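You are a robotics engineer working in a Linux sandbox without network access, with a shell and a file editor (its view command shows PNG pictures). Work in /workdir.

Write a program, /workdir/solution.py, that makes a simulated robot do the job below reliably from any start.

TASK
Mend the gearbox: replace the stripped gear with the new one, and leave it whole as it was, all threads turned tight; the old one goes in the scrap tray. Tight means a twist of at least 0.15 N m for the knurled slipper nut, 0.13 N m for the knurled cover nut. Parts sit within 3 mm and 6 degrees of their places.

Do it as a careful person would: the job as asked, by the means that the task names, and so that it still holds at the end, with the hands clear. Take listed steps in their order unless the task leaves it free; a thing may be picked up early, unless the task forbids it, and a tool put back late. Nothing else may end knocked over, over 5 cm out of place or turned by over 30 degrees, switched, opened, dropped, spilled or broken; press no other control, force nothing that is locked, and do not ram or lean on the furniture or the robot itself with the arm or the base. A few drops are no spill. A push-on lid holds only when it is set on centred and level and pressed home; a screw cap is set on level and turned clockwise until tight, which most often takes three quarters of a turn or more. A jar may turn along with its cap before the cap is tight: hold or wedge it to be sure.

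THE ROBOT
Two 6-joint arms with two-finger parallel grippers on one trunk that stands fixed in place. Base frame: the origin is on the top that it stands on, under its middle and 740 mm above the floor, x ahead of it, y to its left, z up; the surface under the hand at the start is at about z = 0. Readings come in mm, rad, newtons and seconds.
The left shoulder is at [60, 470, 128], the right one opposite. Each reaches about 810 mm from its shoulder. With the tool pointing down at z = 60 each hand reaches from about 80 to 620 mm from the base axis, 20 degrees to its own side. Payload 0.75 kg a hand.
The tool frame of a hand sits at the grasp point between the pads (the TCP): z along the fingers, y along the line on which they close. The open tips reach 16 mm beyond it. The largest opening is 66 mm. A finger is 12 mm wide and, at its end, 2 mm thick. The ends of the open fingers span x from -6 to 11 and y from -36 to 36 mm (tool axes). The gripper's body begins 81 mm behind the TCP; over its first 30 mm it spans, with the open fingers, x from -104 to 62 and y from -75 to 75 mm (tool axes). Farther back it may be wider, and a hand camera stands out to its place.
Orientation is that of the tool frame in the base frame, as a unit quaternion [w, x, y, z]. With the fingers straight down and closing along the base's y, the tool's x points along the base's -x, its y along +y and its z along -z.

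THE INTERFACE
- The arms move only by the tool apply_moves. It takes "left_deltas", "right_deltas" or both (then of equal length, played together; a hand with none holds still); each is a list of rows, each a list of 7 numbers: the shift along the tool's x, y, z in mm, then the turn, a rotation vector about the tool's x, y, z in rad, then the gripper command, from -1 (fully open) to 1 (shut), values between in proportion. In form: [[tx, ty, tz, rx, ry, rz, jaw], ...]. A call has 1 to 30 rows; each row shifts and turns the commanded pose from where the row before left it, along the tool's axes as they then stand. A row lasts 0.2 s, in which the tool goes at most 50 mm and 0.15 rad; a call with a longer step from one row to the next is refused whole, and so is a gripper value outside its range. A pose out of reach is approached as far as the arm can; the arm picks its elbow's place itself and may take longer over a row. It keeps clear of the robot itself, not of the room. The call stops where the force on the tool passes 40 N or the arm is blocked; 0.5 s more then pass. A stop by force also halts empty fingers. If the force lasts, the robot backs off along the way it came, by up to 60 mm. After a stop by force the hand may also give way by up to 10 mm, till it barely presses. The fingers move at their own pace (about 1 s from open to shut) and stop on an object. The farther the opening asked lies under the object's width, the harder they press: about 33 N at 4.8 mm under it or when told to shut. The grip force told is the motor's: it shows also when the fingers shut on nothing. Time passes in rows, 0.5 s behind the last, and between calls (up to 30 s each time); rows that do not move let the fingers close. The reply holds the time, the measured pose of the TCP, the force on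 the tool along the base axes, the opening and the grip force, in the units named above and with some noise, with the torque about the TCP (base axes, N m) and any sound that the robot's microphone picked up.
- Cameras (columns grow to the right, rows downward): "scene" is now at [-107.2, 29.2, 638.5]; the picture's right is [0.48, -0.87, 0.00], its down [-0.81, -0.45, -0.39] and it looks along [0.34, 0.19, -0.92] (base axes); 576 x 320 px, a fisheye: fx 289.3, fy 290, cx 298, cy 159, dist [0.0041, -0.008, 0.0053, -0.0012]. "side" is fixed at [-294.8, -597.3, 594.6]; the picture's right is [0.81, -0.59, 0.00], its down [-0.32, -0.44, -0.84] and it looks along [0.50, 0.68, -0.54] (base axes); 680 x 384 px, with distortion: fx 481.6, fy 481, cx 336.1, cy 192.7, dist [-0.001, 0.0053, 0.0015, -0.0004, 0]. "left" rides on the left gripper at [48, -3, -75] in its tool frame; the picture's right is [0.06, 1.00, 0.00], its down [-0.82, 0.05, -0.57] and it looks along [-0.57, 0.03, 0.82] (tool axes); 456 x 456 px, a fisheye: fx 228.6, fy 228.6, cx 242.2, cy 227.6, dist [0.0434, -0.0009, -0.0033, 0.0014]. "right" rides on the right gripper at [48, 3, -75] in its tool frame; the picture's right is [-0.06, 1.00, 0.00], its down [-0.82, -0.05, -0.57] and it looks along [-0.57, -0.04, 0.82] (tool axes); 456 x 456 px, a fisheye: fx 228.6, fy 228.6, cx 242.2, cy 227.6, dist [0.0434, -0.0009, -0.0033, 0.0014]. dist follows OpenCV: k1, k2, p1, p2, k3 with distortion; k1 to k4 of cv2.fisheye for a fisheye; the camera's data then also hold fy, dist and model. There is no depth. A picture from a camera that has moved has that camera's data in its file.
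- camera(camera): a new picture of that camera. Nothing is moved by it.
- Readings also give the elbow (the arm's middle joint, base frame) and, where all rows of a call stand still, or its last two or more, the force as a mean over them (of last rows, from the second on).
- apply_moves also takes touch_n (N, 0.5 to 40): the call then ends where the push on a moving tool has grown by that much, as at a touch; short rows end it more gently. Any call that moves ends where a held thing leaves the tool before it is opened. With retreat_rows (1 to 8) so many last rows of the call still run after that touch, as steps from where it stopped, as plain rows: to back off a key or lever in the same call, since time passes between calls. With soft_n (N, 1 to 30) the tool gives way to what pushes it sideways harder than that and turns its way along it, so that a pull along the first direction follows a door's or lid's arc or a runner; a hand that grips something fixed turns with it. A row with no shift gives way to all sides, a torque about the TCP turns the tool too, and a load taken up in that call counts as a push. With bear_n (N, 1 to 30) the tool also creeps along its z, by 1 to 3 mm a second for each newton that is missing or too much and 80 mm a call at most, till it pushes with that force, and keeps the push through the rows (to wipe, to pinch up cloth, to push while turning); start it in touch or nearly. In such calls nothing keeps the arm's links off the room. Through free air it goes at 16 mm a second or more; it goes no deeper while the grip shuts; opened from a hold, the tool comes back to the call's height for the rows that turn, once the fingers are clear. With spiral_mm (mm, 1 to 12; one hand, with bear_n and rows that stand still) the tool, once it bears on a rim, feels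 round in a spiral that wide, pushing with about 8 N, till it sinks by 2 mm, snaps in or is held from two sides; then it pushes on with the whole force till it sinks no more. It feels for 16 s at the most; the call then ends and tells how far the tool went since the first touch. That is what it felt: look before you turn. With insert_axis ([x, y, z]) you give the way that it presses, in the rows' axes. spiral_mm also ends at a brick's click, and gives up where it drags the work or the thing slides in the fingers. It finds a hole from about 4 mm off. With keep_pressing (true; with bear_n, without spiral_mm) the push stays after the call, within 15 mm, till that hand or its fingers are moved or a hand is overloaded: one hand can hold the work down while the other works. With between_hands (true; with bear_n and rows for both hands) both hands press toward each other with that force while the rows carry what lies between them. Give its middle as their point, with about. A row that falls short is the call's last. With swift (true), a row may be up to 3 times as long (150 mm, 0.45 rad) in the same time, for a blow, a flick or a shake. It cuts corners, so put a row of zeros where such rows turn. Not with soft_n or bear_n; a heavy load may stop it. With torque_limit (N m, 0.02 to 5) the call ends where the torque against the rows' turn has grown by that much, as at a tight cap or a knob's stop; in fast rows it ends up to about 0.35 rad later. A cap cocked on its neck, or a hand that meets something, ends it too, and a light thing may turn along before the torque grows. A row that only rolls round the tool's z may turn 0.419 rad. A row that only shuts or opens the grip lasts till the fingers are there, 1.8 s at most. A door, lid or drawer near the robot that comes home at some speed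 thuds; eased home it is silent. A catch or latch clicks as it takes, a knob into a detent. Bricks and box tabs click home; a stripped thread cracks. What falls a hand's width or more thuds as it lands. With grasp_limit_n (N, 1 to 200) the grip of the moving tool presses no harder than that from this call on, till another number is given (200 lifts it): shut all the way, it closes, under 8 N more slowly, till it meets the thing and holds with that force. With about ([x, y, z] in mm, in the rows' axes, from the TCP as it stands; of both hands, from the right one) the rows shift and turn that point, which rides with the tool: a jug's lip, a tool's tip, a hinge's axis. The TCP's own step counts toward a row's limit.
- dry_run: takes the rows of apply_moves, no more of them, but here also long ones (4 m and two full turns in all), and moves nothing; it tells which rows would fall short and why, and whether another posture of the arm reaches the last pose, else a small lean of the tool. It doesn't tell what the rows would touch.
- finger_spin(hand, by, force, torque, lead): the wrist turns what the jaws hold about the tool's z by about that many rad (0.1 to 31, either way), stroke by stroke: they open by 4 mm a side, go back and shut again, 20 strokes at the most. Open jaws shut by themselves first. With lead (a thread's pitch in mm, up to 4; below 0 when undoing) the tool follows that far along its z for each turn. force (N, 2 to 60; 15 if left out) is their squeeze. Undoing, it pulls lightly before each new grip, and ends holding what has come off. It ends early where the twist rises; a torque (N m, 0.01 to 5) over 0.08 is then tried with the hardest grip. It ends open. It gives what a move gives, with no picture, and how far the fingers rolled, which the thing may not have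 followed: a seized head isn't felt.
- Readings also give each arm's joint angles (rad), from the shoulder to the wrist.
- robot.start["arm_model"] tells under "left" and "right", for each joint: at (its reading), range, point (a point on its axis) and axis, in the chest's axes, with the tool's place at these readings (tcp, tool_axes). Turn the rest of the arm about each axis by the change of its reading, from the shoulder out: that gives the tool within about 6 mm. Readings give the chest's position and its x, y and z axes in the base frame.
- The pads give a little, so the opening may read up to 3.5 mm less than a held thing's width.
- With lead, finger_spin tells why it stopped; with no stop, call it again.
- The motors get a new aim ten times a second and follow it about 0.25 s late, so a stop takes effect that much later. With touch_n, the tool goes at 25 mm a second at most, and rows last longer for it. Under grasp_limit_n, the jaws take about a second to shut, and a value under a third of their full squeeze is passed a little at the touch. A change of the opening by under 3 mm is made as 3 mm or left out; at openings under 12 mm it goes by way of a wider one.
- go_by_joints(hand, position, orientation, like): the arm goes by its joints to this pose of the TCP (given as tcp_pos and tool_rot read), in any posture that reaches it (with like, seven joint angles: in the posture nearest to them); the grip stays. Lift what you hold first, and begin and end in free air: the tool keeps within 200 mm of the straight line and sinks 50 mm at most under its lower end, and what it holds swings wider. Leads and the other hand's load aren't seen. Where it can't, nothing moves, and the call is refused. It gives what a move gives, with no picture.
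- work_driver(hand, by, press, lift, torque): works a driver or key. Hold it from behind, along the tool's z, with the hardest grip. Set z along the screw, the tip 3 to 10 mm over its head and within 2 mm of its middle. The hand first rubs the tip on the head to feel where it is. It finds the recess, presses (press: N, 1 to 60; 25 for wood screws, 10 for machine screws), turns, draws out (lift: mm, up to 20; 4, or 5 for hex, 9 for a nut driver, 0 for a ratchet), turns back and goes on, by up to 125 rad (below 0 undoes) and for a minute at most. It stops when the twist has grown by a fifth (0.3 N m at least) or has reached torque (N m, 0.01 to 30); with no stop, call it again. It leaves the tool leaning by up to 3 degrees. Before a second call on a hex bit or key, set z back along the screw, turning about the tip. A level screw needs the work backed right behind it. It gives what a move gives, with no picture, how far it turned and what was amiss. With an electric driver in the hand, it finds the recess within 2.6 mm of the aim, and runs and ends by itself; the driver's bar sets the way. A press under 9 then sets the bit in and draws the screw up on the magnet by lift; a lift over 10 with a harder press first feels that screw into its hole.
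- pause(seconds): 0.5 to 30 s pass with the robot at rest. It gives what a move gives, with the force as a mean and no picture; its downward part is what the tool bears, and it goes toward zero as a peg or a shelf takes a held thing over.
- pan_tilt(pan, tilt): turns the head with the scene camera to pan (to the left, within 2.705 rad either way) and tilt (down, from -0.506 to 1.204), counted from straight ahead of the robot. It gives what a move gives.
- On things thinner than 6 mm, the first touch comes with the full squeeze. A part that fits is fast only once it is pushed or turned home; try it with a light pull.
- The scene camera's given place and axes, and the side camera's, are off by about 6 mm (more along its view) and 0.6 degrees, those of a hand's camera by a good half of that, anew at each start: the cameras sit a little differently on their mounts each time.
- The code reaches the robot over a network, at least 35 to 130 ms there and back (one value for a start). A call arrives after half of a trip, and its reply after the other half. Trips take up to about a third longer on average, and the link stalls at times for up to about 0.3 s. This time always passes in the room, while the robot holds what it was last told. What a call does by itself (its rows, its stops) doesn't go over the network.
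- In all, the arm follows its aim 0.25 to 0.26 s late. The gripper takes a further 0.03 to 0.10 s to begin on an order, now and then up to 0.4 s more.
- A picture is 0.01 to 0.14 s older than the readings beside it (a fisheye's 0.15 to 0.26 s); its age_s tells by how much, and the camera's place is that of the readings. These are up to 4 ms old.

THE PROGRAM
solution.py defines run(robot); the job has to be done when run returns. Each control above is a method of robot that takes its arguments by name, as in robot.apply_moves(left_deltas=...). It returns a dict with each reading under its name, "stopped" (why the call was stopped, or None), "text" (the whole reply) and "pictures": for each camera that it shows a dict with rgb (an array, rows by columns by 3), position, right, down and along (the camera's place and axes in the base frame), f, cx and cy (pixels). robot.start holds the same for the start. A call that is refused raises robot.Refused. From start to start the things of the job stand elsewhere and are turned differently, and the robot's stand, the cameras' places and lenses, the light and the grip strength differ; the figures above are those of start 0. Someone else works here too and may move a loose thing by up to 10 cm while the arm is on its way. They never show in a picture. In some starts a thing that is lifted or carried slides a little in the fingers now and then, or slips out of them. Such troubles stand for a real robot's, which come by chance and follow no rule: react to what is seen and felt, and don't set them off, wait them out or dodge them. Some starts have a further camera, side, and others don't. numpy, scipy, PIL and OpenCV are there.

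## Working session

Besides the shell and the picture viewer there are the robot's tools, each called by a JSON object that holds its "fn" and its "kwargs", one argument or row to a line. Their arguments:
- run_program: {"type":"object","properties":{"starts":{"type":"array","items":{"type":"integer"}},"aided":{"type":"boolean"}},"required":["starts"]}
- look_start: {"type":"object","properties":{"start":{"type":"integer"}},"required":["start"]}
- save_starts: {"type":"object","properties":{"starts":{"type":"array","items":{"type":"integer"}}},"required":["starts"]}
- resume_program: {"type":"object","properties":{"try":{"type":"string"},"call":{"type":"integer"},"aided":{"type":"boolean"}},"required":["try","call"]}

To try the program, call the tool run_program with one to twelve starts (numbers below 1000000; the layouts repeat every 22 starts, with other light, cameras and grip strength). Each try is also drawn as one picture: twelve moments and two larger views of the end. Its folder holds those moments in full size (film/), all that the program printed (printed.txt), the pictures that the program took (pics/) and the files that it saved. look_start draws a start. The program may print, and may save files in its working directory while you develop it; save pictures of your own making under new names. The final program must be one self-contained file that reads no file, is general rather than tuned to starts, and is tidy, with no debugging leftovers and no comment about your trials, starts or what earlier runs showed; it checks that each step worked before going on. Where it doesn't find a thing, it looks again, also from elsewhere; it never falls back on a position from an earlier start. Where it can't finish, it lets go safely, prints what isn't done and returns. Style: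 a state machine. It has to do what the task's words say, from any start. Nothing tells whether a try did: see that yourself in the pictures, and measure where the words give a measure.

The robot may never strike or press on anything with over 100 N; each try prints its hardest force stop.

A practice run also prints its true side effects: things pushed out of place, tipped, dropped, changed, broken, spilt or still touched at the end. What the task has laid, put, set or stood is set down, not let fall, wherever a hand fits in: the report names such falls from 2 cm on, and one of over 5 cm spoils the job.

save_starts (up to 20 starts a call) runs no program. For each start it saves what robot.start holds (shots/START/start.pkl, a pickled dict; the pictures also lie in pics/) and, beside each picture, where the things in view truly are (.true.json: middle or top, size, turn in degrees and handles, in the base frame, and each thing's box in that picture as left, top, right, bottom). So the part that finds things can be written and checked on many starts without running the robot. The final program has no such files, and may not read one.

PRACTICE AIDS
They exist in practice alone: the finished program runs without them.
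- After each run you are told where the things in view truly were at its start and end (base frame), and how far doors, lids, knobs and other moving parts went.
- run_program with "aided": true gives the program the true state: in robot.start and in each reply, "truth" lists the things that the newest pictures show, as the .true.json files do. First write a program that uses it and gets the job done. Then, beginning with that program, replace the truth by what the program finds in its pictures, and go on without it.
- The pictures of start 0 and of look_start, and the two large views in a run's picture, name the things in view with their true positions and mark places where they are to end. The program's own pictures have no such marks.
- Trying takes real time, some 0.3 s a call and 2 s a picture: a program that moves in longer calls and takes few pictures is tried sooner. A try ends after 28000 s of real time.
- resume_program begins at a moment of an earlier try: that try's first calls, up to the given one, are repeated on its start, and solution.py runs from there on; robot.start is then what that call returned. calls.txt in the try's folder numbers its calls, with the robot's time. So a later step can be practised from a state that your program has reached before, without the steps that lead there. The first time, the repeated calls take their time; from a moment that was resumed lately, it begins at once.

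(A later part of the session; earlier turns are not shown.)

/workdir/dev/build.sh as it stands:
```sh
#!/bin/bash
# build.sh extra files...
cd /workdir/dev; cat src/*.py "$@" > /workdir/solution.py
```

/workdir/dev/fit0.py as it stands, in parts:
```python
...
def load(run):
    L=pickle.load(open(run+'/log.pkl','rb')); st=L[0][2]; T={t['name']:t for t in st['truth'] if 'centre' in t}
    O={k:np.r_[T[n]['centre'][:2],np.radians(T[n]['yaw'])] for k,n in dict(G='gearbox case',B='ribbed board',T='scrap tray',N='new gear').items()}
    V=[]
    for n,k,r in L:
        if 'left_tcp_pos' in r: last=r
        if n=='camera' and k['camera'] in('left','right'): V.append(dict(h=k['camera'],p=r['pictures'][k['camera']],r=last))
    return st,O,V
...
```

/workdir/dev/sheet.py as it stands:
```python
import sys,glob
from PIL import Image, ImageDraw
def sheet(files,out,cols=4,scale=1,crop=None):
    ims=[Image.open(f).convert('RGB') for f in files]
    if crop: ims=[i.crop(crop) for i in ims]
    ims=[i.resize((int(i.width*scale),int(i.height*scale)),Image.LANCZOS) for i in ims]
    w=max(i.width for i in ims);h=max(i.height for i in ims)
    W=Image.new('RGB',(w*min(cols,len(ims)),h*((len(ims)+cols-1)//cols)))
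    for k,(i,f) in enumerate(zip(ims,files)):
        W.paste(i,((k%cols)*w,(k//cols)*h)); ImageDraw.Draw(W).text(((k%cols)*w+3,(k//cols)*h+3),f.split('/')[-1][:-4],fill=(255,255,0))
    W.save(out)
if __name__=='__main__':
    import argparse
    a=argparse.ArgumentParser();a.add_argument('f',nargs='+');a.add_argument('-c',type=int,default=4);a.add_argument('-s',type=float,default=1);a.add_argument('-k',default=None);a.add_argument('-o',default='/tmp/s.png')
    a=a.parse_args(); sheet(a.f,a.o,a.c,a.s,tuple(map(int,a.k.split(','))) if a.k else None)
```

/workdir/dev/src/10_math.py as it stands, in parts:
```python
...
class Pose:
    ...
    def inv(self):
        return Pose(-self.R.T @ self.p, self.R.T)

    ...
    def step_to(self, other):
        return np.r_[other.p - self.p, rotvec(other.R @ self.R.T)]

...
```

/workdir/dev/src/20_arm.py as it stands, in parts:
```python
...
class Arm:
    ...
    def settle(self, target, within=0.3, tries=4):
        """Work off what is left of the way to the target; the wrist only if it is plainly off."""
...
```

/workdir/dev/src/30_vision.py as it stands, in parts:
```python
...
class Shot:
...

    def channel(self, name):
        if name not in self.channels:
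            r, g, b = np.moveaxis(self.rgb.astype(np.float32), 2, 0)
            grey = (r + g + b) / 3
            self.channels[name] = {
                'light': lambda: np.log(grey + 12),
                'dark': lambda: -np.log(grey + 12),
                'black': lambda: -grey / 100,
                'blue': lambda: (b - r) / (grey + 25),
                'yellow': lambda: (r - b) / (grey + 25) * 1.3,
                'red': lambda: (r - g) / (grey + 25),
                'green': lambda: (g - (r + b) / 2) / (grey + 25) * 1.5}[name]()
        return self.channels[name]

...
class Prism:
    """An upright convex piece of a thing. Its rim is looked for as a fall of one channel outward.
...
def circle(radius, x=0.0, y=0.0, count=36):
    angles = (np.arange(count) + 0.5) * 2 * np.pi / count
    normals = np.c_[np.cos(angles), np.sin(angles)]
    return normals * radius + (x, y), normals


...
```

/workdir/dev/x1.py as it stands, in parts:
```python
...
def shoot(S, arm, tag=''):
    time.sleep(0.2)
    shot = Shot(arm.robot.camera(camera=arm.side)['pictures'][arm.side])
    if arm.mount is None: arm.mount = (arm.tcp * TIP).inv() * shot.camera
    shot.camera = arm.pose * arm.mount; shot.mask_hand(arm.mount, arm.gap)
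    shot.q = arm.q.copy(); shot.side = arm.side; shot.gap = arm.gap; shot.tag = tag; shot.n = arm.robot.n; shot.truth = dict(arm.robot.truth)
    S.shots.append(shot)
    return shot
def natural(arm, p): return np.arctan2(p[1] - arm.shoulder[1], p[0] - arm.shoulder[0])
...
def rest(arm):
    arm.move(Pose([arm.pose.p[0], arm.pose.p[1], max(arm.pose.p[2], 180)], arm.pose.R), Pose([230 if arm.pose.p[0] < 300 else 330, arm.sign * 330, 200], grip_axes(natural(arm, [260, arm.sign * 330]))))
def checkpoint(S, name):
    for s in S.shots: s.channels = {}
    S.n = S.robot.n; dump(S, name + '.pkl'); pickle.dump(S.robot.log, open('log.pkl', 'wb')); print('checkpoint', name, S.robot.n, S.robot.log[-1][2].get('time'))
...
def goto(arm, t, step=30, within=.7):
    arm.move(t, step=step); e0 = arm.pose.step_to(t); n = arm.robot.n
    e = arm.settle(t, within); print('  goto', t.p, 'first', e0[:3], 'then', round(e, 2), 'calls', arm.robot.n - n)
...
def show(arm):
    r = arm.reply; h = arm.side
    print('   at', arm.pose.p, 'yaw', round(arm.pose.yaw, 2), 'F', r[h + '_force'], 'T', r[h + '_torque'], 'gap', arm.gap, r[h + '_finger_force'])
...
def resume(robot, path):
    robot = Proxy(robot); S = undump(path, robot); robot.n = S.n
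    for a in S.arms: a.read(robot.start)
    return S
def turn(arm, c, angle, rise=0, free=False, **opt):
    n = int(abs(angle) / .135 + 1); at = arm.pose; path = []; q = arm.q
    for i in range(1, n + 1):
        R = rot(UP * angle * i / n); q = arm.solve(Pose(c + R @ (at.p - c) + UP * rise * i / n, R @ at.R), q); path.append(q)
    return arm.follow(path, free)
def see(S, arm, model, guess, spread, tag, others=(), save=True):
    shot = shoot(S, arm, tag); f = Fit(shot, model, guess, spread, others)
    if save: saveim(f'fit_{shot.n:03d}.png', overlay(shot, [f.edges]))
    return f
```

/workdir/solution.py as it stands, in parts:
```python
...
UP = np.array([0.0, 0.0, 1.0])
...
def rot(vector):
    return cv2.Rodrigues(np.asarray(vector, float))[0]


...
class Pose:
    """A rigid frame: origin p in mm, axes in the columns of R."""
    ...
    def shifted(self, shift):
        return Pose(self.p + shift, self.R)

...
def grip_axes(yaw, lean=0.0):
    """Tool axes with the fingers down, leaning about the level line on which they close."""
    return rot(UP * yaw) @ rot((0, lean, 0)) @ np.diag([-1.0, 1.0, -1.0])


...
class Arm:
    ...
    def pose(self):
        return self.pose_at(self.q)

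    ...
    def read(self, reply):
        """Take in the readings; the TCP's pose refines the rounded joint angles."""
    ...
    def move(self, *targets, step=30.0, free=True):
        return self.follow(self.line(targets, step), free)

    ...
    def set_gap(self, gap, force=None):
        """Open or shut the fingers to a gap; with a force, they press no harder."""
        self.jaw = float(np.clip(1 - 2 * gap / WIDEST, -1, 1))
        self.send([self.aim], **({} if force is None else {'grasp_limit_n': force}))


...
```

{"fn": "resume_program", "kwargs": {
  "try": "014_start21",
  "call": 183,
  "aided": true
}}

```text
start 21: the program ran to its end; ended at 423 s after 39 calls; force stops 0; side effects: slipper cover is still touched; picture: runs/015_start21/film.png
truly, at the start (base frame, mm): gearbox case middle [206.0, 8.0, 65.0], turned -52.0 degrees; new gear middle [174.0, 315.0, 12.0], turned -87.0 degrees; clutch cover middle [219.0, -9.0, 102.0], turned -52.0 degrees; knurled cover nut middle [242.0, -38.0, 105.0], turned -52.0 degrees; scrap tray top [156.0, -211.0, 4.0], turned -112.0 degrees; leaflet middle [431.0, 18.0, 133.0], turned -88.0 degrees; scrap tray middle [156.0, -211.0, 14.0], turned -112.0 degrees; ribbed board middle [177.0, 267.0, 7.0], turned -87.0 degrees
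truly, at the end (base frame, mm): gearbox case middle [204.0, 5.0, 65.0], turned -54.0 degrees; new gear middle [174.0, 315.0, 12.0], turned -87.0 degrees; pressure plate middle [206.0, 2.0, 95.0], turned -54.0 degrees; clutch cover middle [217.0, -15.0, 182.0], turned -55.0 degrees; knurled cover nut middle [279.0, -151.0, 7.0], turned -19.0 degrees; stripped gear middle [206.0, 2.0, 80.0], turned -54.0 degrees; scrap tray top [156.0, -211.0, 4.0], turned -112.0 degrees; scrap tray middle [156.0, -211.0, 14.0], turned -112.0 degrees; leaflet middle [431.0, 18.0, 133.0], turned -88.0 degrees; ribbed board middle [177.0, 267.0, 7.0], turned -87.0 degrees
04.0, 5.0, 65.0], 'size': [174.0, 100.0, 131.0], 'yaw': -54.0, 'tilt': 0, 'foot_top_z': [0.0, 131.0]}
   at [207.04  -0.24 147.12] yaw 0.68 F [0.6, -1.4, -4.3] T [-0.22, 0.03, -0.04] gap 32.4 25.3
{'name': 'clutch cover', 'centre': [217.0, -15.0, 132.0], 'size': [105.0, 67.0, 72.0], 'yaw': -54.0, 'tilt': 0, 'foot_top_z': [96.0, 168.0]} {'name': 'gearbox case', 'centre': [204.0, 5.0, 65.0], 'size': [174.0, 100.0, 131.0], 'yaw': -54.0, 'tilt': 0, 'foot_top_z': [0.0, 131.0]}
   at [206.46   0.31 162.9 ] yaw 0.67 F [-2.6, 8.5, -4.2] T [-0.22, 0.03, -0.02] gap 32.4 25.2
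{'name': 'clutch cover', 'centre': [217.0, -14.0, 148.0], 'size': [105.0, 67.0, 72.0], 'yaw': -54.0, 'tilt': 0, 'foot_top_z': [112.0, 184.0]} {'name': 'gearbox case', 'centre': [204.0, 5.0, 65.0], 'size': [174.0, 100.0, 131.0], 'yaw': -54.0, 'tilt': 0, 'foot_top_z': [0.0, 131.0]}
   at [206.93  -0.32 197.42] yaw 0.67 F [-2.7, 12.7, -5.9] T [-0.2, 0.03, 0.0] gap 32.4 25.1
{'name': 'clutch cover', 'centre': [217.0, -15.0, 182.0], 'size': [105.0, 67.0, 72.0], 'yaw': -55.0, 'tilt': 0, 'foot_top_z': [146.0, 218.0]} {'name': 'gearbox case', 'centre': [204.0, 5.0, 65.0], 'size': [174.0, 100.0, 131.0], 'yaw': -54.0, 'tilt': 0, 'foot_top_z': [0.0, 131.0]}
checkpoint coverup 220 None
{'name': 'gearbox case', 'centre': [204.0, 5.0, 65.0], 'size': [174.0, 100.0, 131.0], 'yaw': -54.0, 'tilt': 0, 'foot_top_z': [0.0, 131.0]}
{'name': 'new gear', 'centre': [174.0, 315.0, 12.0], 'size': [56.0, 56.0, 12.0], 'yaw': -87.0, 'tilt': 0, 'foot_top_z': [6.0, 18.0]}
{'name': 'clutch cover', 'centre': [217.0, -15.0, 182.0], 'size': [105.0, 67.0, 72.0], 'yaw': -55.0, 'tilt': 0, 'foot_top_z': [146.0, 219.0]}
{'name': 'knurled cover nut', 'centre': [279.0, -151.0, 7.0], 'size': [20.0, 20.0, 13.0], 'yaw': -19.0, 'tilt': 0, 'foot_top_z': [0.0, 13.0]}
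{'name': 'leaflet', 'centre': [431.0, 18.0, 133.0], 'size': [420.0, 193.0, 265.0], 'yaw': -88.0, 'tilt': 0, 'foot_top_z': [0.0, 265.0]}
{'name': 'ribbed board', 'centre': [177.0, 267.0, 7.0], 'size': [180.0, 120.0, 14.0], 'yaw': -87.0, 'tilt': 0, 'foot_top_z': [0.0, 14.0]}
{'name': 'scrap tray', 'centre': [156.0, -211.0, 14.0], 'size': [150.0, 110.0, 28.0], 'yaw': -112.0, 'tilt': 0, 'foot_top_z': [0.0, 28.0]}
{'name': 'stripped gear', 'centre': [206.0, 2.0, 80.0], 'size': [56.0, 56.0, 12.0], 'yaw': -54.0, 'tilt': 0, 'foot_top_z': [74.0, 86.0]}
{'name': 'pressure plate', 'centre': [206.0, 2.0, 95.0], 'size': [38.0, 38.0, 11.0], 'yaw': -54.0, 'tilt': 0, 'foot_top_z': [90.0, 101.0]}
```

```bash
cd /workdir/runs/015_start21; cut -c1-200 printed.txt | head -24; ls pics/*png; python3 /workdir/dev/sheet.py $(ls pics/*left.png | tail -7 | sed -n '1p;2p;5p;7p') -c 2 -k 60,20,420,400 -s 1.6
```

```text
  goto [ 280. -150.   12.] first [-0.53 -2.21 -0.64] then 1.76 calls 4
   at [ 280.51 -153.11    4.24] yaw -2.18 F [0.1, -0.3, 6.6] T [-0.14, 0.08, 0.01] gap 18.8 16.0
{'name': 'knurled cover nut', 'centre': [279.0, -151.0, 7.0], 'size': [20.0, 20.0, 13.0], 'yaw': -19.0, 'tilt': 1, 'foot_top_z': [0.0, 13.0]}
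{'name': 'knurled cover nut', 'centre': [279.0, -151.0, 7.0], 'size': [20.0, 20.0, 13.0], 'yaw': -19.0, 'tilt': 0, 'foot_top_z': [0.0, 13.0]}
  goto [209.66   5.17 149.46] first [-1.12  1.    0.64] then 0.61 calls 4
look left [-3.24 -3.84 -0.09 -2.43] z -0.62 tilt 0.24 99 156
look left [-0.03 -0.06  0.02 -0.08] z -0.6 tilt 0.28 101 156
  goto [206.39   1.27 117.4 ] first [-0.53 -0.42 -1.14] then 0.49 calls 1
checkpoint atcover 208 None
   at [206.91   0.14 117.53] yaw 0.68 F [0.4, -2.3, 3.3] T [0.24, 0.07, 0.01] gap 32.4 25.3
   at [206.67  -0.12 123.18] yaw 0.68 F [0.9, -1.6, -5.0] T [-0.17, -0.13, 0.01] gap 32.4 24.6
{'name': 'clutch cover', 'centre': [217.0, -14.0, 108.0], 'size': [105.0, 67.0, 72.0], 'yaw': -54.0, 'tilt': 0, 'foot_top_z': [72.0, 144.0]} {'name': 'gearbox case', 'centre': [204.0, 5.0, 65.0], 'siz
   at [206.96  -0.61 131.17] yaw 0.68 F [0.6, -2.4, -4.9] T [-0.21, 0.02, -0.01] gap 32.4 24.7
{'name': 'clutch cover', 'centre': [217.0, -15.0, 116.0], 'size': [105.0, 67.0, 72.0], 'yaw': -54.0, 'tilt': 0, 'foot_top_z': [80.0, 152.0]} {'name': 'gearbox case', 'centre': [204.0, 5.0, 65.0], 'siz
   at [207.04  -0.24 147.12] yaw 0.68 F [0.6, -1.4, -4.3] T [-0.22, 0.03, -0.04] gap 32.4 25.3
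{'name': 'clutch cover', 'centre': [217.0, -15.0, 132.0], 'size': [105.0, 67.0, 72.0], 'yaw': -54.0, 'tilt': 0, 'foot_top_z': [96.0, 168.0]} {'name': 'gearbox case', 'centre': [204.0, 5.0, 65.0], 'siz
   at [206.46   0.31 162.9 ] yaw 0.67 F [-2.6, 8.5, -4.2] T [-0.22, 0.03, -0.02] gap 32.4 25.2
{'name': 'clutch cover', 'centre': [217.0, -14.0, 148.0], 'size': [105.0, 67.0, 72.0], 'yaw': -54.0, 'tilt': 0, 'foot_top_z': [112.0, 184.0]} {'name': 'gearbox case', 'centre': [204.0, 5.0, 65.0], 'si
   at [206.93  -0.32 197.42] yaw 0.67 F [-2.7, 12.7, -5.9] T [-0.2, 0.03, 0.0] gap 32.4 25.1
{'name': 'clutch cover', 'centre': [217.0, -15.0, 182.0], 'size': [105.0, 67.0, 72.0], 'yaw': -55.0, 'tilt': 0, 'foot_top_z': [146.0, 218.0]} {'name': 'gearbox case', 'centre': [204.0, 5.0, 65.0], 'si
checkpoint coverup 220 None
{'name': 'gearbox case', 'centre': [204.0, 5.0, 65.0], 'size': [174.0, 100.0, 131.0], 'yaw': -54.0, 'tilt': 0, 'foot_top_z': [0.0, 131.0]}
{'name': 'new gear', 'centre': [174.0, 315.0, 12.0], 'size': [56.0, 56.0, 12.0], 'yaw': -87.0, 'tilt': 0, 'foot_top_z': [6.0, 18.0]}
{'name': 'clutch cover', 'centre': [217.0, -15.0, 182.0], 'size': [105.0, 67.0, 72.0], 'yaw': -55.0, 'tilt': 0, 'foot_top_z': [146.0, 219.0]}
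pics/221_right.png
pics/229_right.png
pics/233_right.png
pics/243_left.png
pics/244_left.png
pics/247_left.png
pics/249_left.png
pics/251_left.png
pics/254_left.png
pics/256_left.png
pics/258_left.png
pics/260_left.png
pics/262_scene.png
```

View /tmp/s.png

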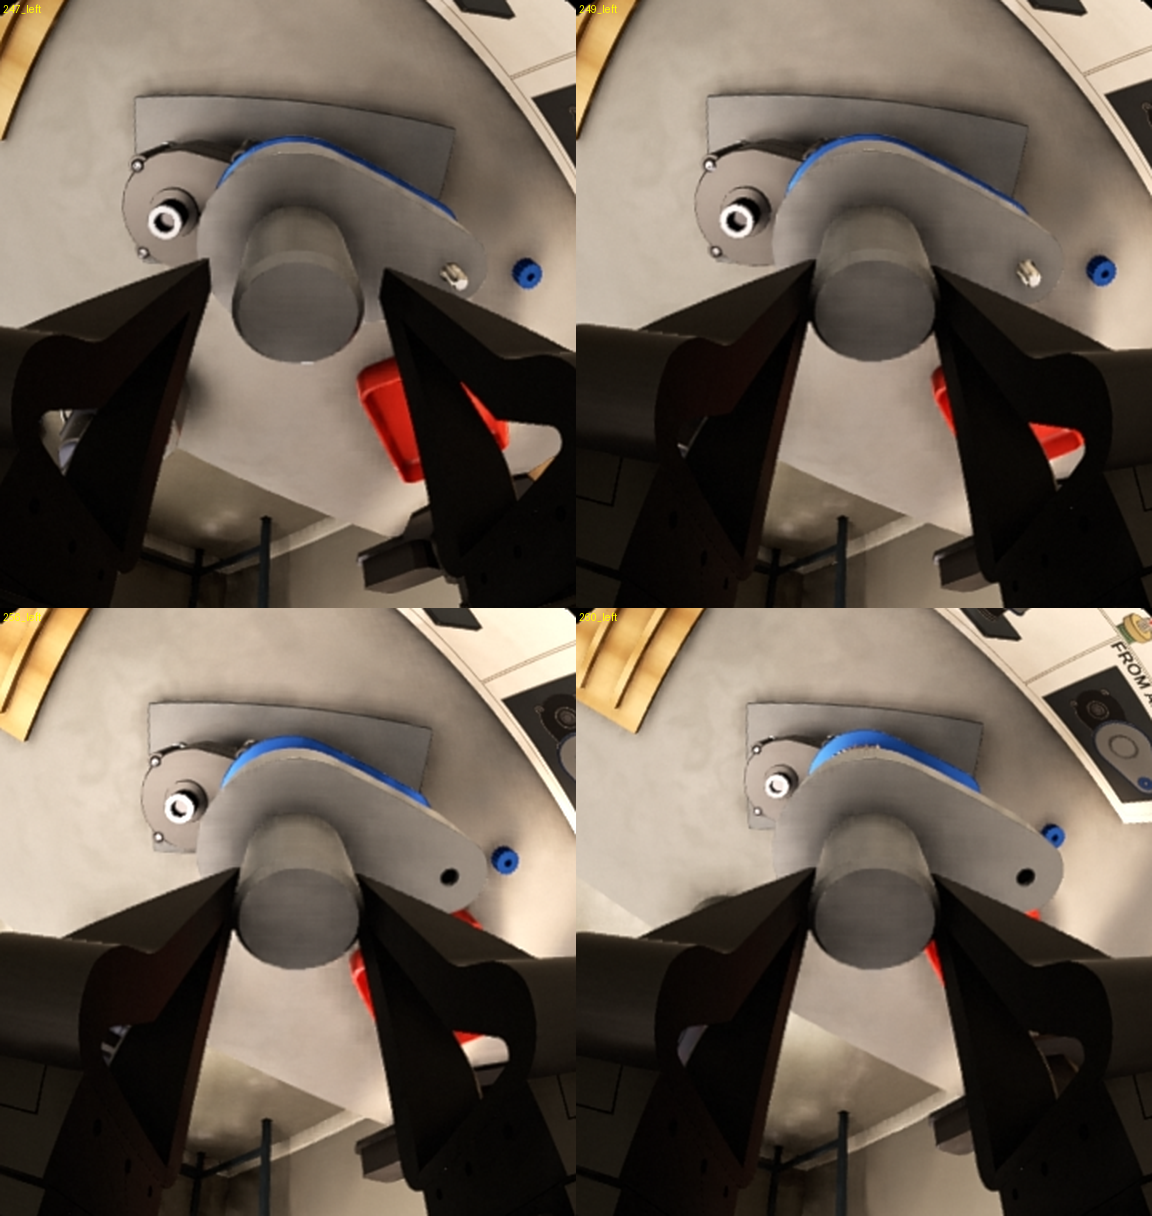

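```bash
cd /workdir/dev; cat > m.py <<'EOF'
def run(robot):
    S = resume(robot, '/workdir/runs/015_start21/coverup.pkl'); robot = S.robot; l, r = S.arms
    G = S.places['case']; R0 = l.pose.R
    l.move(l.pose.shifted(UP * 20), Pose([260, 170, 220], R0))
    l.move(Pose([260, 130, 220], rot((-1.1, 0, 0)) @ R0))
    try:
        r.move(Pose([260, -60, 200], rot((.9, 0, 0)) @ grip_axes(np.pi / 2))); shoot(S, r, 'under')
        r.move(Pose([260, -10, 200], rot((1.0, 0, 0)) @ grip_axes(np.pi / 2))); shoot(S, r, 'under')
        r.move(Pose([260, -100, 220], grip_axes(np.pi / 2)))
    except Trouble as e: print(e)
    rest(r)
    l.move(Pose([260, 170, 220], R0), Pose([285, 190, 180], R0), Pose([285, 190, 70], R0)); goto(l, Pose([285, 190, 58], R0), 5)
    l.move(l.pose.shifted(UP * -9), step=2, free=False); show(l); print(robot.truth['clutch cover'])
    l.set_gap(55); l.move(l.pose.shifted(UP * 60)); shoot(S, l, 'cover parked'); print(robot.truth['clutch cover'])
    l.move(l.pose.shifted(UP * 70)); l.set_gap(66)
    y0 = natural(l, G.p)
    for z, dy, back, lean in ((170, 0, 0, 0), (140, 0, 0, 0), (140, 1.5, 0, 0), (140, -1.5, 0, 0), (140, -1.5, 15, -.3), (120, 0, 25, -.4), (100, 0, 40, -.5)):
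        R = grip_axes(y0 + dy, lean)
        try:
            l.move(Pose(G((0, 0, z)) + R[:, 0] * back * [1, 1, 0], R)); shoot(S, l, 'stack')
        except Trouble as e: print(e)
    l.move(l.pose.shifted(UP * 70))
    checkpoint(S, 'open')
    for k, t in robot.truth.items(): print(t) if 'lead' not in k and 'plug' not in k else 0
EOF
./build.sh devlib.py x1.py m.py; python3 - <<'EOF'
import numpy as np,sys
src=open('/workdir/solution.py').read(); exec(src)
R=grip_axes(0,-.4); print(R)
EOF
```

```text
[[-0.92  0.    0.39]
 [ 0.    1.    0.  ]
 [-0.39  0.   -0.92]]
```

```bash
cd /workdir/dev; sed -i 's/\[285, 190,/[282, 280,/g' m.py; ./build.sh devlib.py x1.py m.py; tail -3 /workdir/runs/015_start21/calls.txt
```

```text
220 421.6 s camera
221 423.0 s pan_tilt
222 423.1 s camera
```

{"fn": "resume_program", "kwargs": {
  "try": "015_start21",
  "call": 220,
  "aided": true
}}

```text
start 21: the program ran to its end; ended at 480 s after 33 calls; force stops 0; side effects: none; picture: runs/016_start21/film.png
truly, at the start (base frame, mm): gearbox case middle [206.0, 8.0, 65.0], turned -52.0 degrees; new gear middle [174.0, 315.0, 12.0], turned -87.0 degrees; clutch cover middle [219.0, -9.0, 102.0], turned -52.0 degrees; knurled cover nut middle [242.0, -38.0, 105.0], turned -52.0 degrees; scrap tray top [156.0, -211.0, 4.0], turned -112.0 degrees; leaflet middle [431.0, 18.0, 133.0], turned -88.0 degrees; scrap tray middle [156.0, -211.0, 14.0], turned -112.0 degrees; ribbed board middle [177.0, 267.0, 7.0], turned -87.0 degrees
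truly, at the end (base frame, mm): gearbox case middle [204.0, 5.0, 65.0], turned -54.0 degrees; new gear middle [174.0, 315.0, 12.0], turned -87.0 degrees; friction disc middle [206.0, 2.0, 88.0], turned -54.0 degrees; pressure plate middle [206.0, 2.0, 95.0], turned -54.0 degrees; slipper spring middle [206.0, 2.0, 107.0], turned -54.0 degrees; spring collar middle [206.0, 2.0, 117.0], turned -54.0 degrees; clutch cover middle [296.0, 262.0, 36.0], turned -61.0 degrees; knurled slipper nut middle [206.0, 2.0, 126.0], turned -54.0 degrees; knurled cover nut middle [279.0, -151.0, 7.0], turned -19.0 degrees; stripped gear middle [206.0, 2.0, 80.0], turned -54.0 degrees; scrap tray top [156.0, -211.0, 4.0], turned -112.0 degrees; scrap tray middle [156.0, -211.0, 14.0], turned -112.0 degrees; leaflet middle [432.0, 17.0, 133.0], turned -88.0 degrees; ribbed board middle [177.0, 267.0, 7.0], turned -87.0 degrees
  goto [282. 280.  58.] first [0.49 0.58 0.48] then 0.65 calls 2
   at [283.72 277.83  51.26] yaw 0.68 F [-0.1, 0.2, 14.8] T [0.35, 0.3, 0.09] gap 32.0 24.5
{'name': 'clutch cover', 'centre': [296.0, 262.0, 36.0], 'size': [105.0, 67.0, 72.0], 'yaw': -61.0, 'tilt': 0, 'foot_top_z': [0.0, 72.0]}
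{'name': 'clutch cover', 'centre': [296.0, 262.0, 36.0], 'size': [105.0, 67.0, 72.0], 'yaw': -61.0, 'tilt': 0, 'foot_top_z': [0.0, 72.0]}
checkpoint open 253 480.1
{'name': 'gearbox case', 'centre': [204.0, 5.0, 65.0], 'size': [174.0, 100.0, 131.0], 'yaw': -54.0, 'tilt': 0, 'foot_top_z': [0.0, 131.0]}
{'name': 'new gear', 'centre': [174.0, 315.0, 12.0], 'size': [56.0, 56.0, 12.0], 'yaw': -87.0, 'tilt': 0, 'foot_top_z': [6.0, 18.0]}
{'name': 'clutch cover', 'centre': [296.0, 262.0, 36.0], 'size': [105.0, 67.0, 72.0], 'yaw': -61.0, 'tilt': 0, 'foot_top_z': [0.0, 72.0]}
{'name': 'knurled cover nut', 'centre': [279.0, -151.0, 7.0], 'size': [20.0, 20.0, 13.0], 'yaw': -19.0, 'tilt': 0, 'foot_top_z': [0.0, 13.0]}
{'name': 'stripped gear', 'centre': [206.0, 2.0, 80.0], 'size': [56.0, 56.0, 12.0], 'yaw': -54.0, 'tilt': 0, 'foot_top_z': [74.0, 86.0]}
{'name': 'scrap tray', 'centre': [156.0, -211.0, 14.0], 'size': [150.0, 110.0, 28.0], 'yaw': -112.0, 'tilt': 0, 'foot_top_z': [0.0, 28.0]}
{'name': 'leaflet', 'centre': [432.0, 17.0, 133.0], 'size': [420.0, 193.0, 265.0], 'yaw': -88.0, 'tilt': 0, 'foot_top_z': [0.0, 265.0]}
{'name': 'ribbed board', 'centre': [177.0, 267.0, 7.0], 'size': [180.0, 120.0, 14.0], 'yaw': -87.0, 'tilt': 0, 'foot_top_z': [0.0, 14.0]}
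{'name': 'friction disc', 'centre': [206.0, 2.0, 88.0], 'size': [41.0, 41.0, 4.0], 'yaw': -54.0, 'tilt': 0, 'foot_top_z': [86.0, 90.0]}
{'name': 'pressure plate', 'centre': [206.0, 2.0, 95.0], 'size': [38.0, 38.0, 11.0], 'yaw': -54.0, 'tilt': 0, 'foot_top_z': [90.0, 101.0]}
{'name': 'slipper spring', 'centre': [206.0, 2.0, 107.0], 'size': [15.0, 14.0, 13.0], 'yaw': -54.0, 'tilt': 0, 'foot_top_z': [101.0, 114.0]}
{'name': 'spring collar', 'centre': [206.0, 2.0, 117.0], 'size': [20.0, 20.0, 7.0], 'yaw': -54.0, 'tilt': 0, 'foot_top_z': [114.0, 121.0]}
{'name': 'knurled slipper nut', 'centre': [206.0, 2.0, 126.0], 'size': [23.0, 23.0, 11.0], 'yaw': -54.0, 'tilt': 0, 'foot_top_z': [121.0, 132.0]}
```

```bash
cd /workdir/runs/016_start21; ls pics/*png; python3 /workdir/dev/sheet.py $(ls pics/*right.png) $(ls pics/*left.png | head -1) -c 3 -s 1.1 -o /tmp/a.png;  python3 /workdir/dev/sheet.py $(ls pics/*left.png | tail -6) -c 3 -k 150,70,350,290 -s 2.5
```

```text
pics/262_left.png
pics/266_right.png
pics/268_right.png
pics/279_left.png
pics/283_left.png
pics/286_left.png
pics/288_left.png
pics/290_left.png
pics/292_left.png
pics/294_left.png
pics/296_left.png
```

View /tmp/a.png

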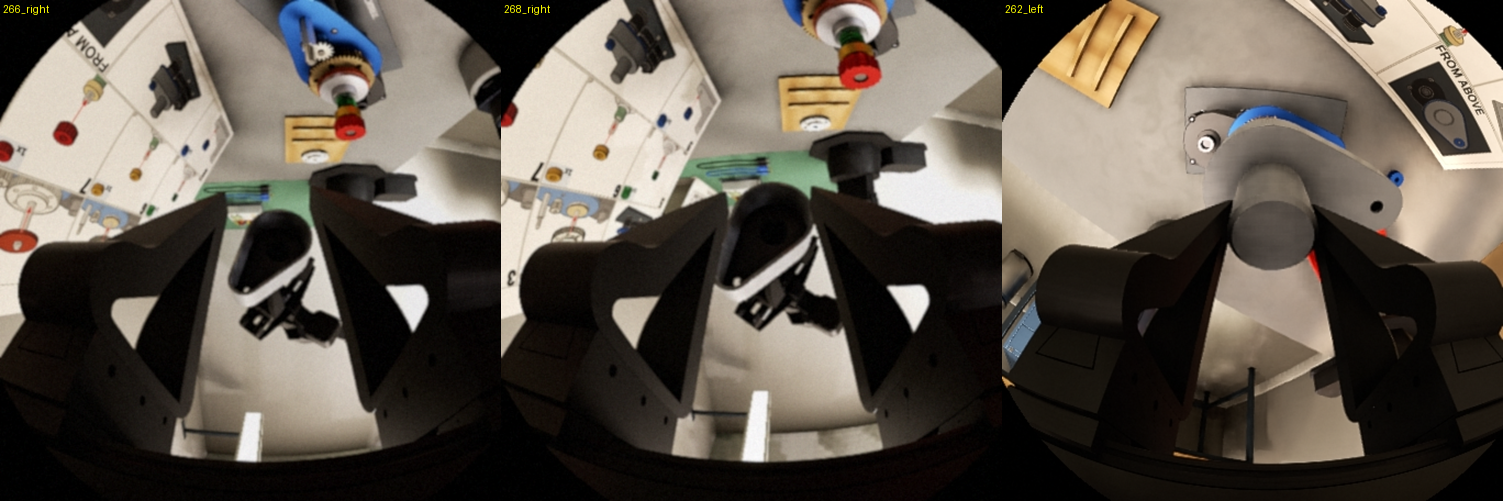

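View /tmp/s.png

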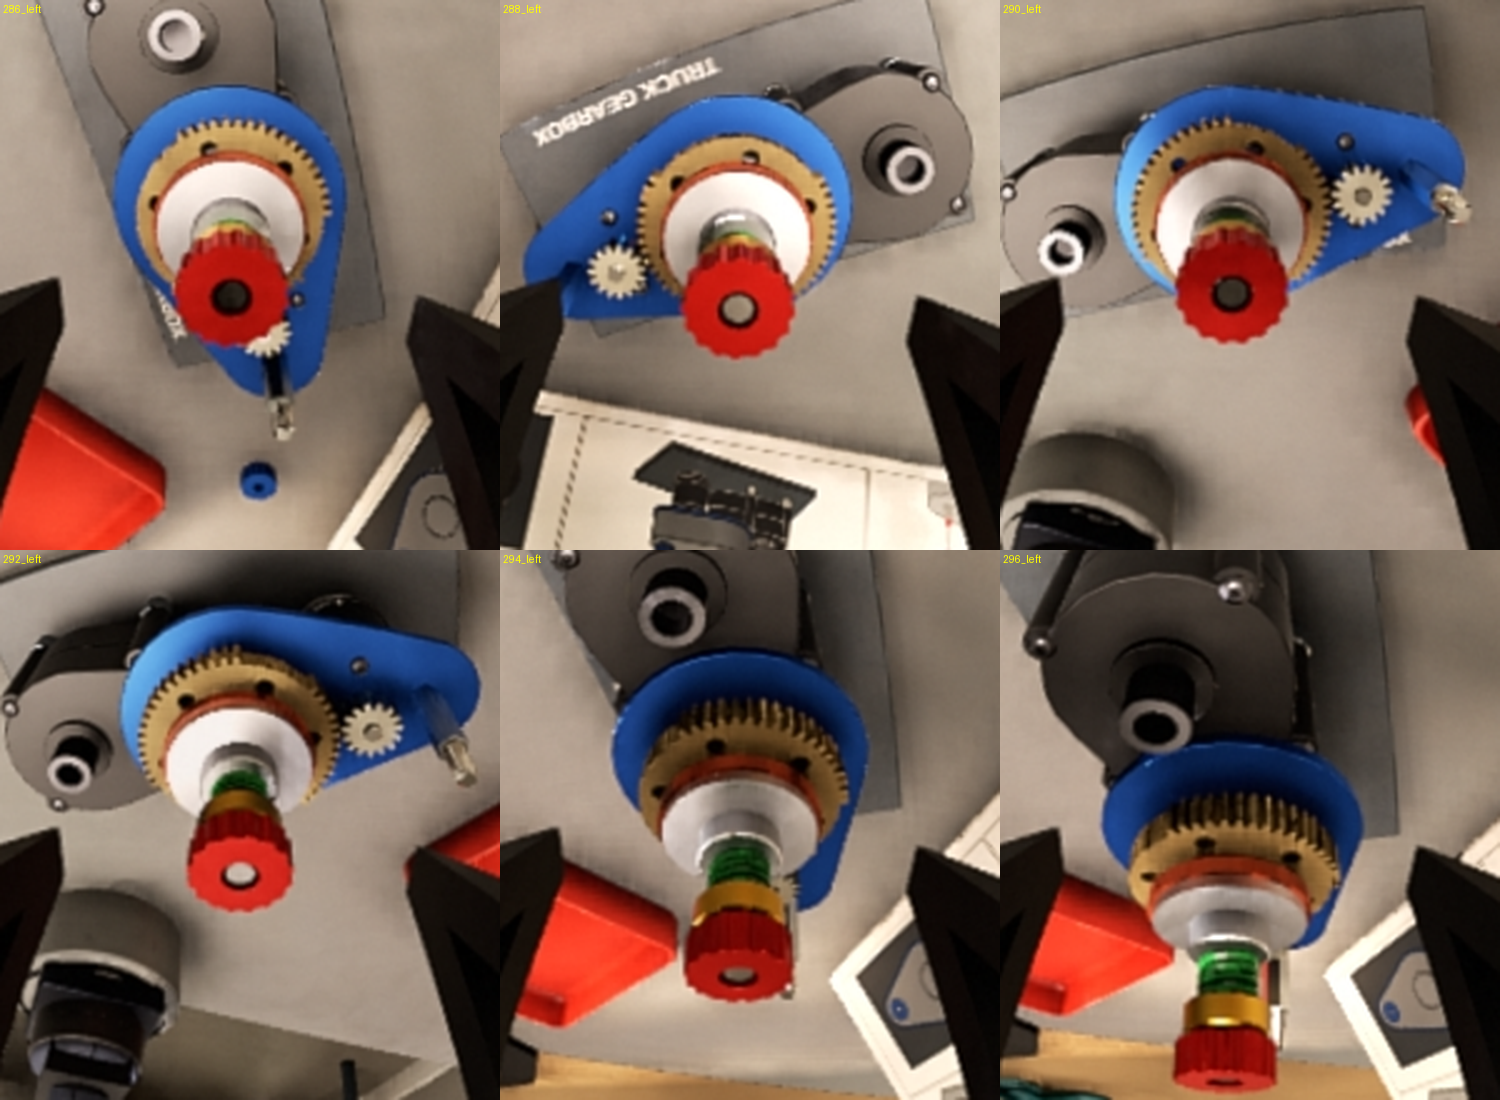

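```bash
cd /workdir/dev; python3 - <<'EOF'
s=open('src/30_vision.py').read()
s=s.replace("""    def channel(self, name):
        if name not in self.channels:
""","""    def channel(self, name):
        if name.startswith('not '):
            return -self.channel(name[4:])
        if name not in self.channels:
""")
open('src/30_vision.py','w').write(s)
EOF
cat >> x1.py <<'EOF'
RED = [Prism(circle(11.2, count=28), 0, 11, 'red', 'far'), Prism(circle(3.7, count=20), 0, 11, 'not red', 'top', solid=False)]
def tr(robot, *names): return ' '.join(f"{n.split()[-1]}{[int(v) for v in robot.truth[n]['centre'][:2]]}y{int(robot.truth[n]['yaw'])}t{robot.truth[n]['tilt']}z{[int(v) for v in robot.truth[n]['foot_top_z']]}" for n in names if n in robot.truth)
EOF
cat > m.py <<'EOF'
def run(robot):
    S = resume(robot, '/workdir/runs/016_start21/open.pkl'); robot = S.robot; a, r = S.arms
    G = S.places['case']; y0 = natural(a, G.p) - 2; R = grip_axes(y0); SP = 4.0
    nut = Pose(G((0, 0, 121)))
    a.move(Pose(nut.p + UP * 50, R)); a.set_gap(36); a.move(Pose(nut.p + UP * 20, R))
    f = see(S, a, RED, nut, [4, 4, .3, .002, .002, .002], 'red'); nut = Pose([*f.pose.p[:2], nut.p[2]])
    a.move(Pose(nut.p + UP * 3 + R[:, 0] * 1.5, R), step=6)
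    for i in range(25):
        f = see(S, a, RED, nut, [4, 4, .3, .002, .002, .002], 'red'); nut = Pose([*f.pose.p[:2], nut.p[2]])
        t = Pose(nut.p + UP * 3 + R[:, 0] * 1.5, R); e = a.pose.step_to(t)[:3]; e2 = a.settle(t, .9, 2)
        a.set_gap(0, 15); p0 = a.pose.p
        if a.gap < 15: break
        c = np.r_[nut.p[:2], p0[2]]; held = a.pose.inv()(c)
        turn(a, c, SP, SP / 6.28); p1 = a.pose(held); T = a.reply['left_torque'][2]
        z0 = a.pose.p[2]; a.move(a.pose.shifted(UP * 2.5), step=3, free=False); rise = a.pose.p[2] - z0; F = a.reply['left_force']
        print(i, robot.n, f.good, 'miss', e, round(e2, 1), 'mv', p1 - c, 'T', T, 'rise', round(rise, 2), F[2], a.gap, tr(robot, 'knurled slipper nut', 'spring collar', 'stripped gear'))
        if rise > 1.4:
            z0 = a.pose.p[2]; a.move(a.pose.shifted(UP * 3), step=3, free=False); rise = a.pose.p[2] - z0; print('  again', rise, a.reply['left_force'])
            if rise > 1.5: break
        a.set_gap(33); nut = nut.shifted(UP * SP / 6.28)
        turn(a, nut.p, -SP, nut.p[2] + 3 - a.pose.p[2], free=True)
    shoot(S, a, 'off'); checkpoint(S, 'off')
    a.move(a.pose.shifted(UP * 20), step=4, free=False); shoot(S, a, 'off'); print(tr(robot, 'knurled slipper nut', 'spring collar', 'slipper spring', 'gearbox case'))
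    checkpoint(S, 'off2')
EOF
./build.sh devlib.py x1.py m.py
```

```text
(no output)
```

{"fn": "resume_program", "kwargs": {
  "try": "016_start21",
  "call": 253,
  "aided": true
}}

```text
start 21: the program ran to its end; ended at 680 s after 95 calls; force stops 0; side effects: none; picture: runs/017_start21/film.png
truly, at the start (base frame, mm): gearbox case middle [206.0, 8.0, 65.0], turned -52.0 degrees; new gear middle [174.0, 315.0, 12.0], turned -87.0 degrees; clutch cover middle [219.0, -9.0, 102.0], turned -52.0 degrees; knurled cover nut middle [242.0, -38.0, 105.0], turned -52.0 degrees; scrap tray top [156.0, -211.0, 4.0], turned -112.0 degrees; leaflet middle [431.0, 18.0, 133.0], turned -88.0 degrees; scrap tray middle [156.0, -211.0, 14.0], turned -112.0 degrees; ribbed board middle [177.0, 267.0, 7.0], turned -87.0 degrees
truly, at the end (base frame, mm): gearbox case middle [204.0, 5.0, 65.0], turned -54.0 degrees; new gear middle [174.0, 315.0, 12.0], turned -87.0 degrees; friction disc middle [206.0, 3.0, 88.0], turned -54.0 degrees; pressure plate middle [206.0, 3.0, 96.0], turned -54.0 degrees; slipper spring middle [206.0, 2.0, 108.0], turned -54.0 degrees; spring collar middle [206.0, 3.0, 118.0], turned -54.0 degrees; clutch cover middle [297.0, 264.0, 36.0], turned -55.0 degrees; knurled slipper nut middle [206.0, 2.0, 133.0], turned -154.0 degrees; knurled cover nut middle [279.0, -151.0, 7.0], turned -19.0 degrees; stripped gear middle [206.0, 3.0, 80.0], turned -54.0 degrees; scrap tray top [156.0, -211.0, 4.0], turned -112.0 degrees; leaflet middle [433.0, 16.0, 133.0], turned -88.0 degrees; scrap tray middle [156.0, -211.0, 14.0], turned -112.0 degrees; ribbed board middle [177.0, 267.0, 7.0], turned -87.0 degrees
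0 265 33 miss [ 0.09 -1.4  -1.28] 0.5 mv [0.32 0.29 0.76] T -0.01 rise 1.04 -7.1 21.6 nut[205, 3]y175t0z[122, 133] collar[205, 3]y-54t0z[115, 122] gear[206, 3]y-54t0z[74, 87]
1 275 33 miss [3.4  1.48 0.21] 1.5 mv [0.17 0.14 0.48] T -0.02 rise 1.04 -11.9 22.0 nut[206, 2]y45t0z[122, 133] collar[206, 3]y-54t0z[114, 121] gear[206, 2]y-54t0z[74, 86]
2 285 35 miss [1.62 0.19 1.4 ] 0.5 mv [0.77 0.33 0.49] T 0.01 rise 0.11 -12.5 21.6 nut[206, 2]y-92t0z[123, 134] collar[206, 3]y-54t0z[114, 121] gear[206, 2]y-54t0z[74, 86]
3 295 35 miss [-0.57 -1.29  0.03] 1.5 mv [0.22 0.33 0.81] T -0.01 rise 0.2 -12.4 22.0 nut[206, 2]y139t0z[124, 135] collar[206, 3]y-54t0z[114, 121] gear[206, 2]y-54t0z[74, 86]
4 304 32 miss [-1.89 -0.24 -0.94] 0.6 mv [ 0.72 -0.28  0.55] T 0.0 rise 0.08 -11.5 22.0 nut[206, 2]y6t0z[125, 136] collar[206, 3]y-54t0z[114, 121] gear[206, 3]y-54t0z[74, 86]
5 314 29 miss [ 0.07  1.41 -0.41] 0.4 mv [0.77 0.41 0.5 ] T -0.03 rise 0.08 -10.6 21.6 nut[206, 2]y-125t0z[126, 137] collar[206, 3]y-54t0z[114, 121] gear[206, 3]y-54t0z[74, 86]
6 324 29 miss [1.67 0.66 1.45] 1.8 mv [0.53 0.57 0.92] T -0.04 rise -0.01 -8.6 22.0 nut[206, 2]y104t0z[126, 137] collar[206, 3]y-54t0z[114, 121] gear[206, 3]y-54t0z[74, 86]
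7 334 28 miss [ 1.69 -0.79  3.56] 1.1 mv [1.67 0.54 0.59] T 0.03 rise 0.32 -1.0 21.6 nut[206, 2]y-31t0z[127, 138] collar[206, 3]y-54t0z[114, 121] gear[206, 3]y-54t0z[74, 86]
8 344 28 miss [1.01 0.17 0.32] 1.7 mv [1.44 0.71 0.98] T -0.05 rise 2.22 -12.1 21.6 nut[206, 2]y-157t0z[128, 139] collar[206, 3]y-54t0z[114, 121] gear[206, 3]y-54t0z[74, 86]
  again 2.5562153984229212 [-1.2, 5.6, -12.2]
checkpoint off 346 None
  !! 347 apply_moves stopped in row 4 (left hand): the held thing left the tool; the commanded pose is now the measured one ['stopped in row 4 (left hand): the held thing left the tool; the commanded pose is now the measured one']
nut[206, 2]y-154t0z[128, 139] collar[206, 3]y-54t0z[114, 121] spring[206, 2]y-54t0z[101, 114] case[204, 5]y-54t0z[0, 131]
checkpoint off2 348 None
```

```bash
cd /workdir/runs/017_start21; ls fit* film; python3 /workdir/dev/sheet.py $(ls fit* | sed -n '1p;2p;9p;10p') -c 4 -k 340,280,660,600 -s 1.1 -o /tmp/a.png;  python3 /workdir/dev/sheet.py $(ls pics/*left.png | tail -2) -c 2 -k 130,90,360,320 -s 2; python3 - <<'EOF'
import pickle,numpy as np
L=pickle.load(open('log.pkl','rb'))
for n,k,r in L[-26:]:
    if n=='apply_moves': print(len(k['left_deltas']), r['time'], r['left_tcp_pos'], r['left_force'], r['left_torque'], r['left_finger_gap'], r['left_finger_force'])
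    else: print(n)
EOF
```

```text
fit_257.png
fit_259.png
fit_269.png
fit_279.png
fit_289.png
fit_299.png
fit_308.png
fit_318.png
fit_328.png
fit_338.png

film:
00_421s.png
01_445s.png
02_470s.png
03_470s.png
04_500s.png
05_532s.png
06_566s.png
07_596s.png
08_630s.png
09_630s.png
10_663s.png
11_680s.png
3 631.1 [205.9, -2.8, 145.1] [3.1, -8.7, -1.5] [0.11, 0.08, -0.04] 22.0 15.7
3 632.3 [206.0, -2.8, 145.1] [2.4, -5.6, -8.6] [-0.1, 0.01, -0.04] 22.0 16.5
1 633.2 [205.5, -2.1, 145.2] [1.5, -3.8, -1.8] [-0.21, 0.02, -0.07] 33.2 0.0
30 639.9 [201.0, -3.3, 142.2] [1.9, -7.6, -1.1] [0.23, 0.04, 0.03] 33.2 0.0
3 641.0 [201.0, -3.4, 142.5] [2.8, -7.6, 0.1] [0.17, -0.02, -0.01] 33.2 0.0
camera
3 642.5 [203.9, -4.1, 146.1] [2.5, -10.2, -0.7] [0.13, 0.01, -0.03] 33.2 0.2
3 643.7 [202.9, -5.0, 145.7] [2.1, -5.5, 1.2] [-0.08, 0.07, 0.0] 33.2 0.0
1 645.5 [202.6, -4.1, 145.2] [-0.1, 0.8, 0.3] [-0.22, 0.07, -0.03] 22.0 15.4
30 652.1 [206.0, -2.9, 145.8] [4.0, -11.0, -0.1] [-0.06, -0.17, -0.02] 21.6 15.1
3 653.3 [205.9, -2.9, 145.9] [4.2, -12.0, 0.2] [0.16, 0.0, 0.03] 21.6 15.0
3 654.5 [206.0, -2.9, 146.1] [3.7, -10.9, -1.0] [0.23, -0.06, -0.01] 21.6 15.1
1 655.4 [205.7, -3.6, 147.8] [-0.1, -2.3, -3.9] [-0.2, -0.02, 0.03] 32.8 0.1
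30 662.0 [201.6, -4.5, 146.3] [3.3, -13.3, 1.1] [0.08, 0.1, 0.03] 32.8 0.1
3 663.2 [201.5, -4.4, 146.4] [3.7, -12.5, 1.5] [0.12, 0.07, 0.01] 32.8 0.0
camera
3 664.7 [201.9, -2.8, 146.6] [-0.4, 1.6, -2.9] [-0.13, 0.04, 0.0] 32.8 0.0
3 665.9 [203.1, -4.5, 148.3] [-3.1, 10.4, -2.7] [-0.11, -0.12, -0.01] 32.8 0.1
1 667.3 [203.3, -4.2, 147.6] [-1.4, 2.3, 2.9] [0.01, 0.04, 0.01] 22.0 15.8
30 673.9 [205.3, -3.5, 148.8] [-0.7, 3.9, 1.2] [-0.16, 0.09, -0.03] 22.0 15.1
3 675.1 [205.3, -3.5, 148.8] [-1.9, 4.9, 1.8] [-0.11, 0.12, -0.05] 22.0 16.0
3 676.3 [205.7, -3.3, 151.0] [0.0, 3.3, -12.1] [-0.27, -0.01, -0.05] 21.6 14.8
3 677.5 [205.8, -2.8, 153.5] [-1.2, 5.6, -12.2] [-0.27, -0.11, -0.02] 21.6 14.7
camera
8 680.0 [205.1, -1.3, 167.8] [1.1, -4.8, 3.0] [0.19, 0.07, 0.03] 0.0 24.7
camera
```

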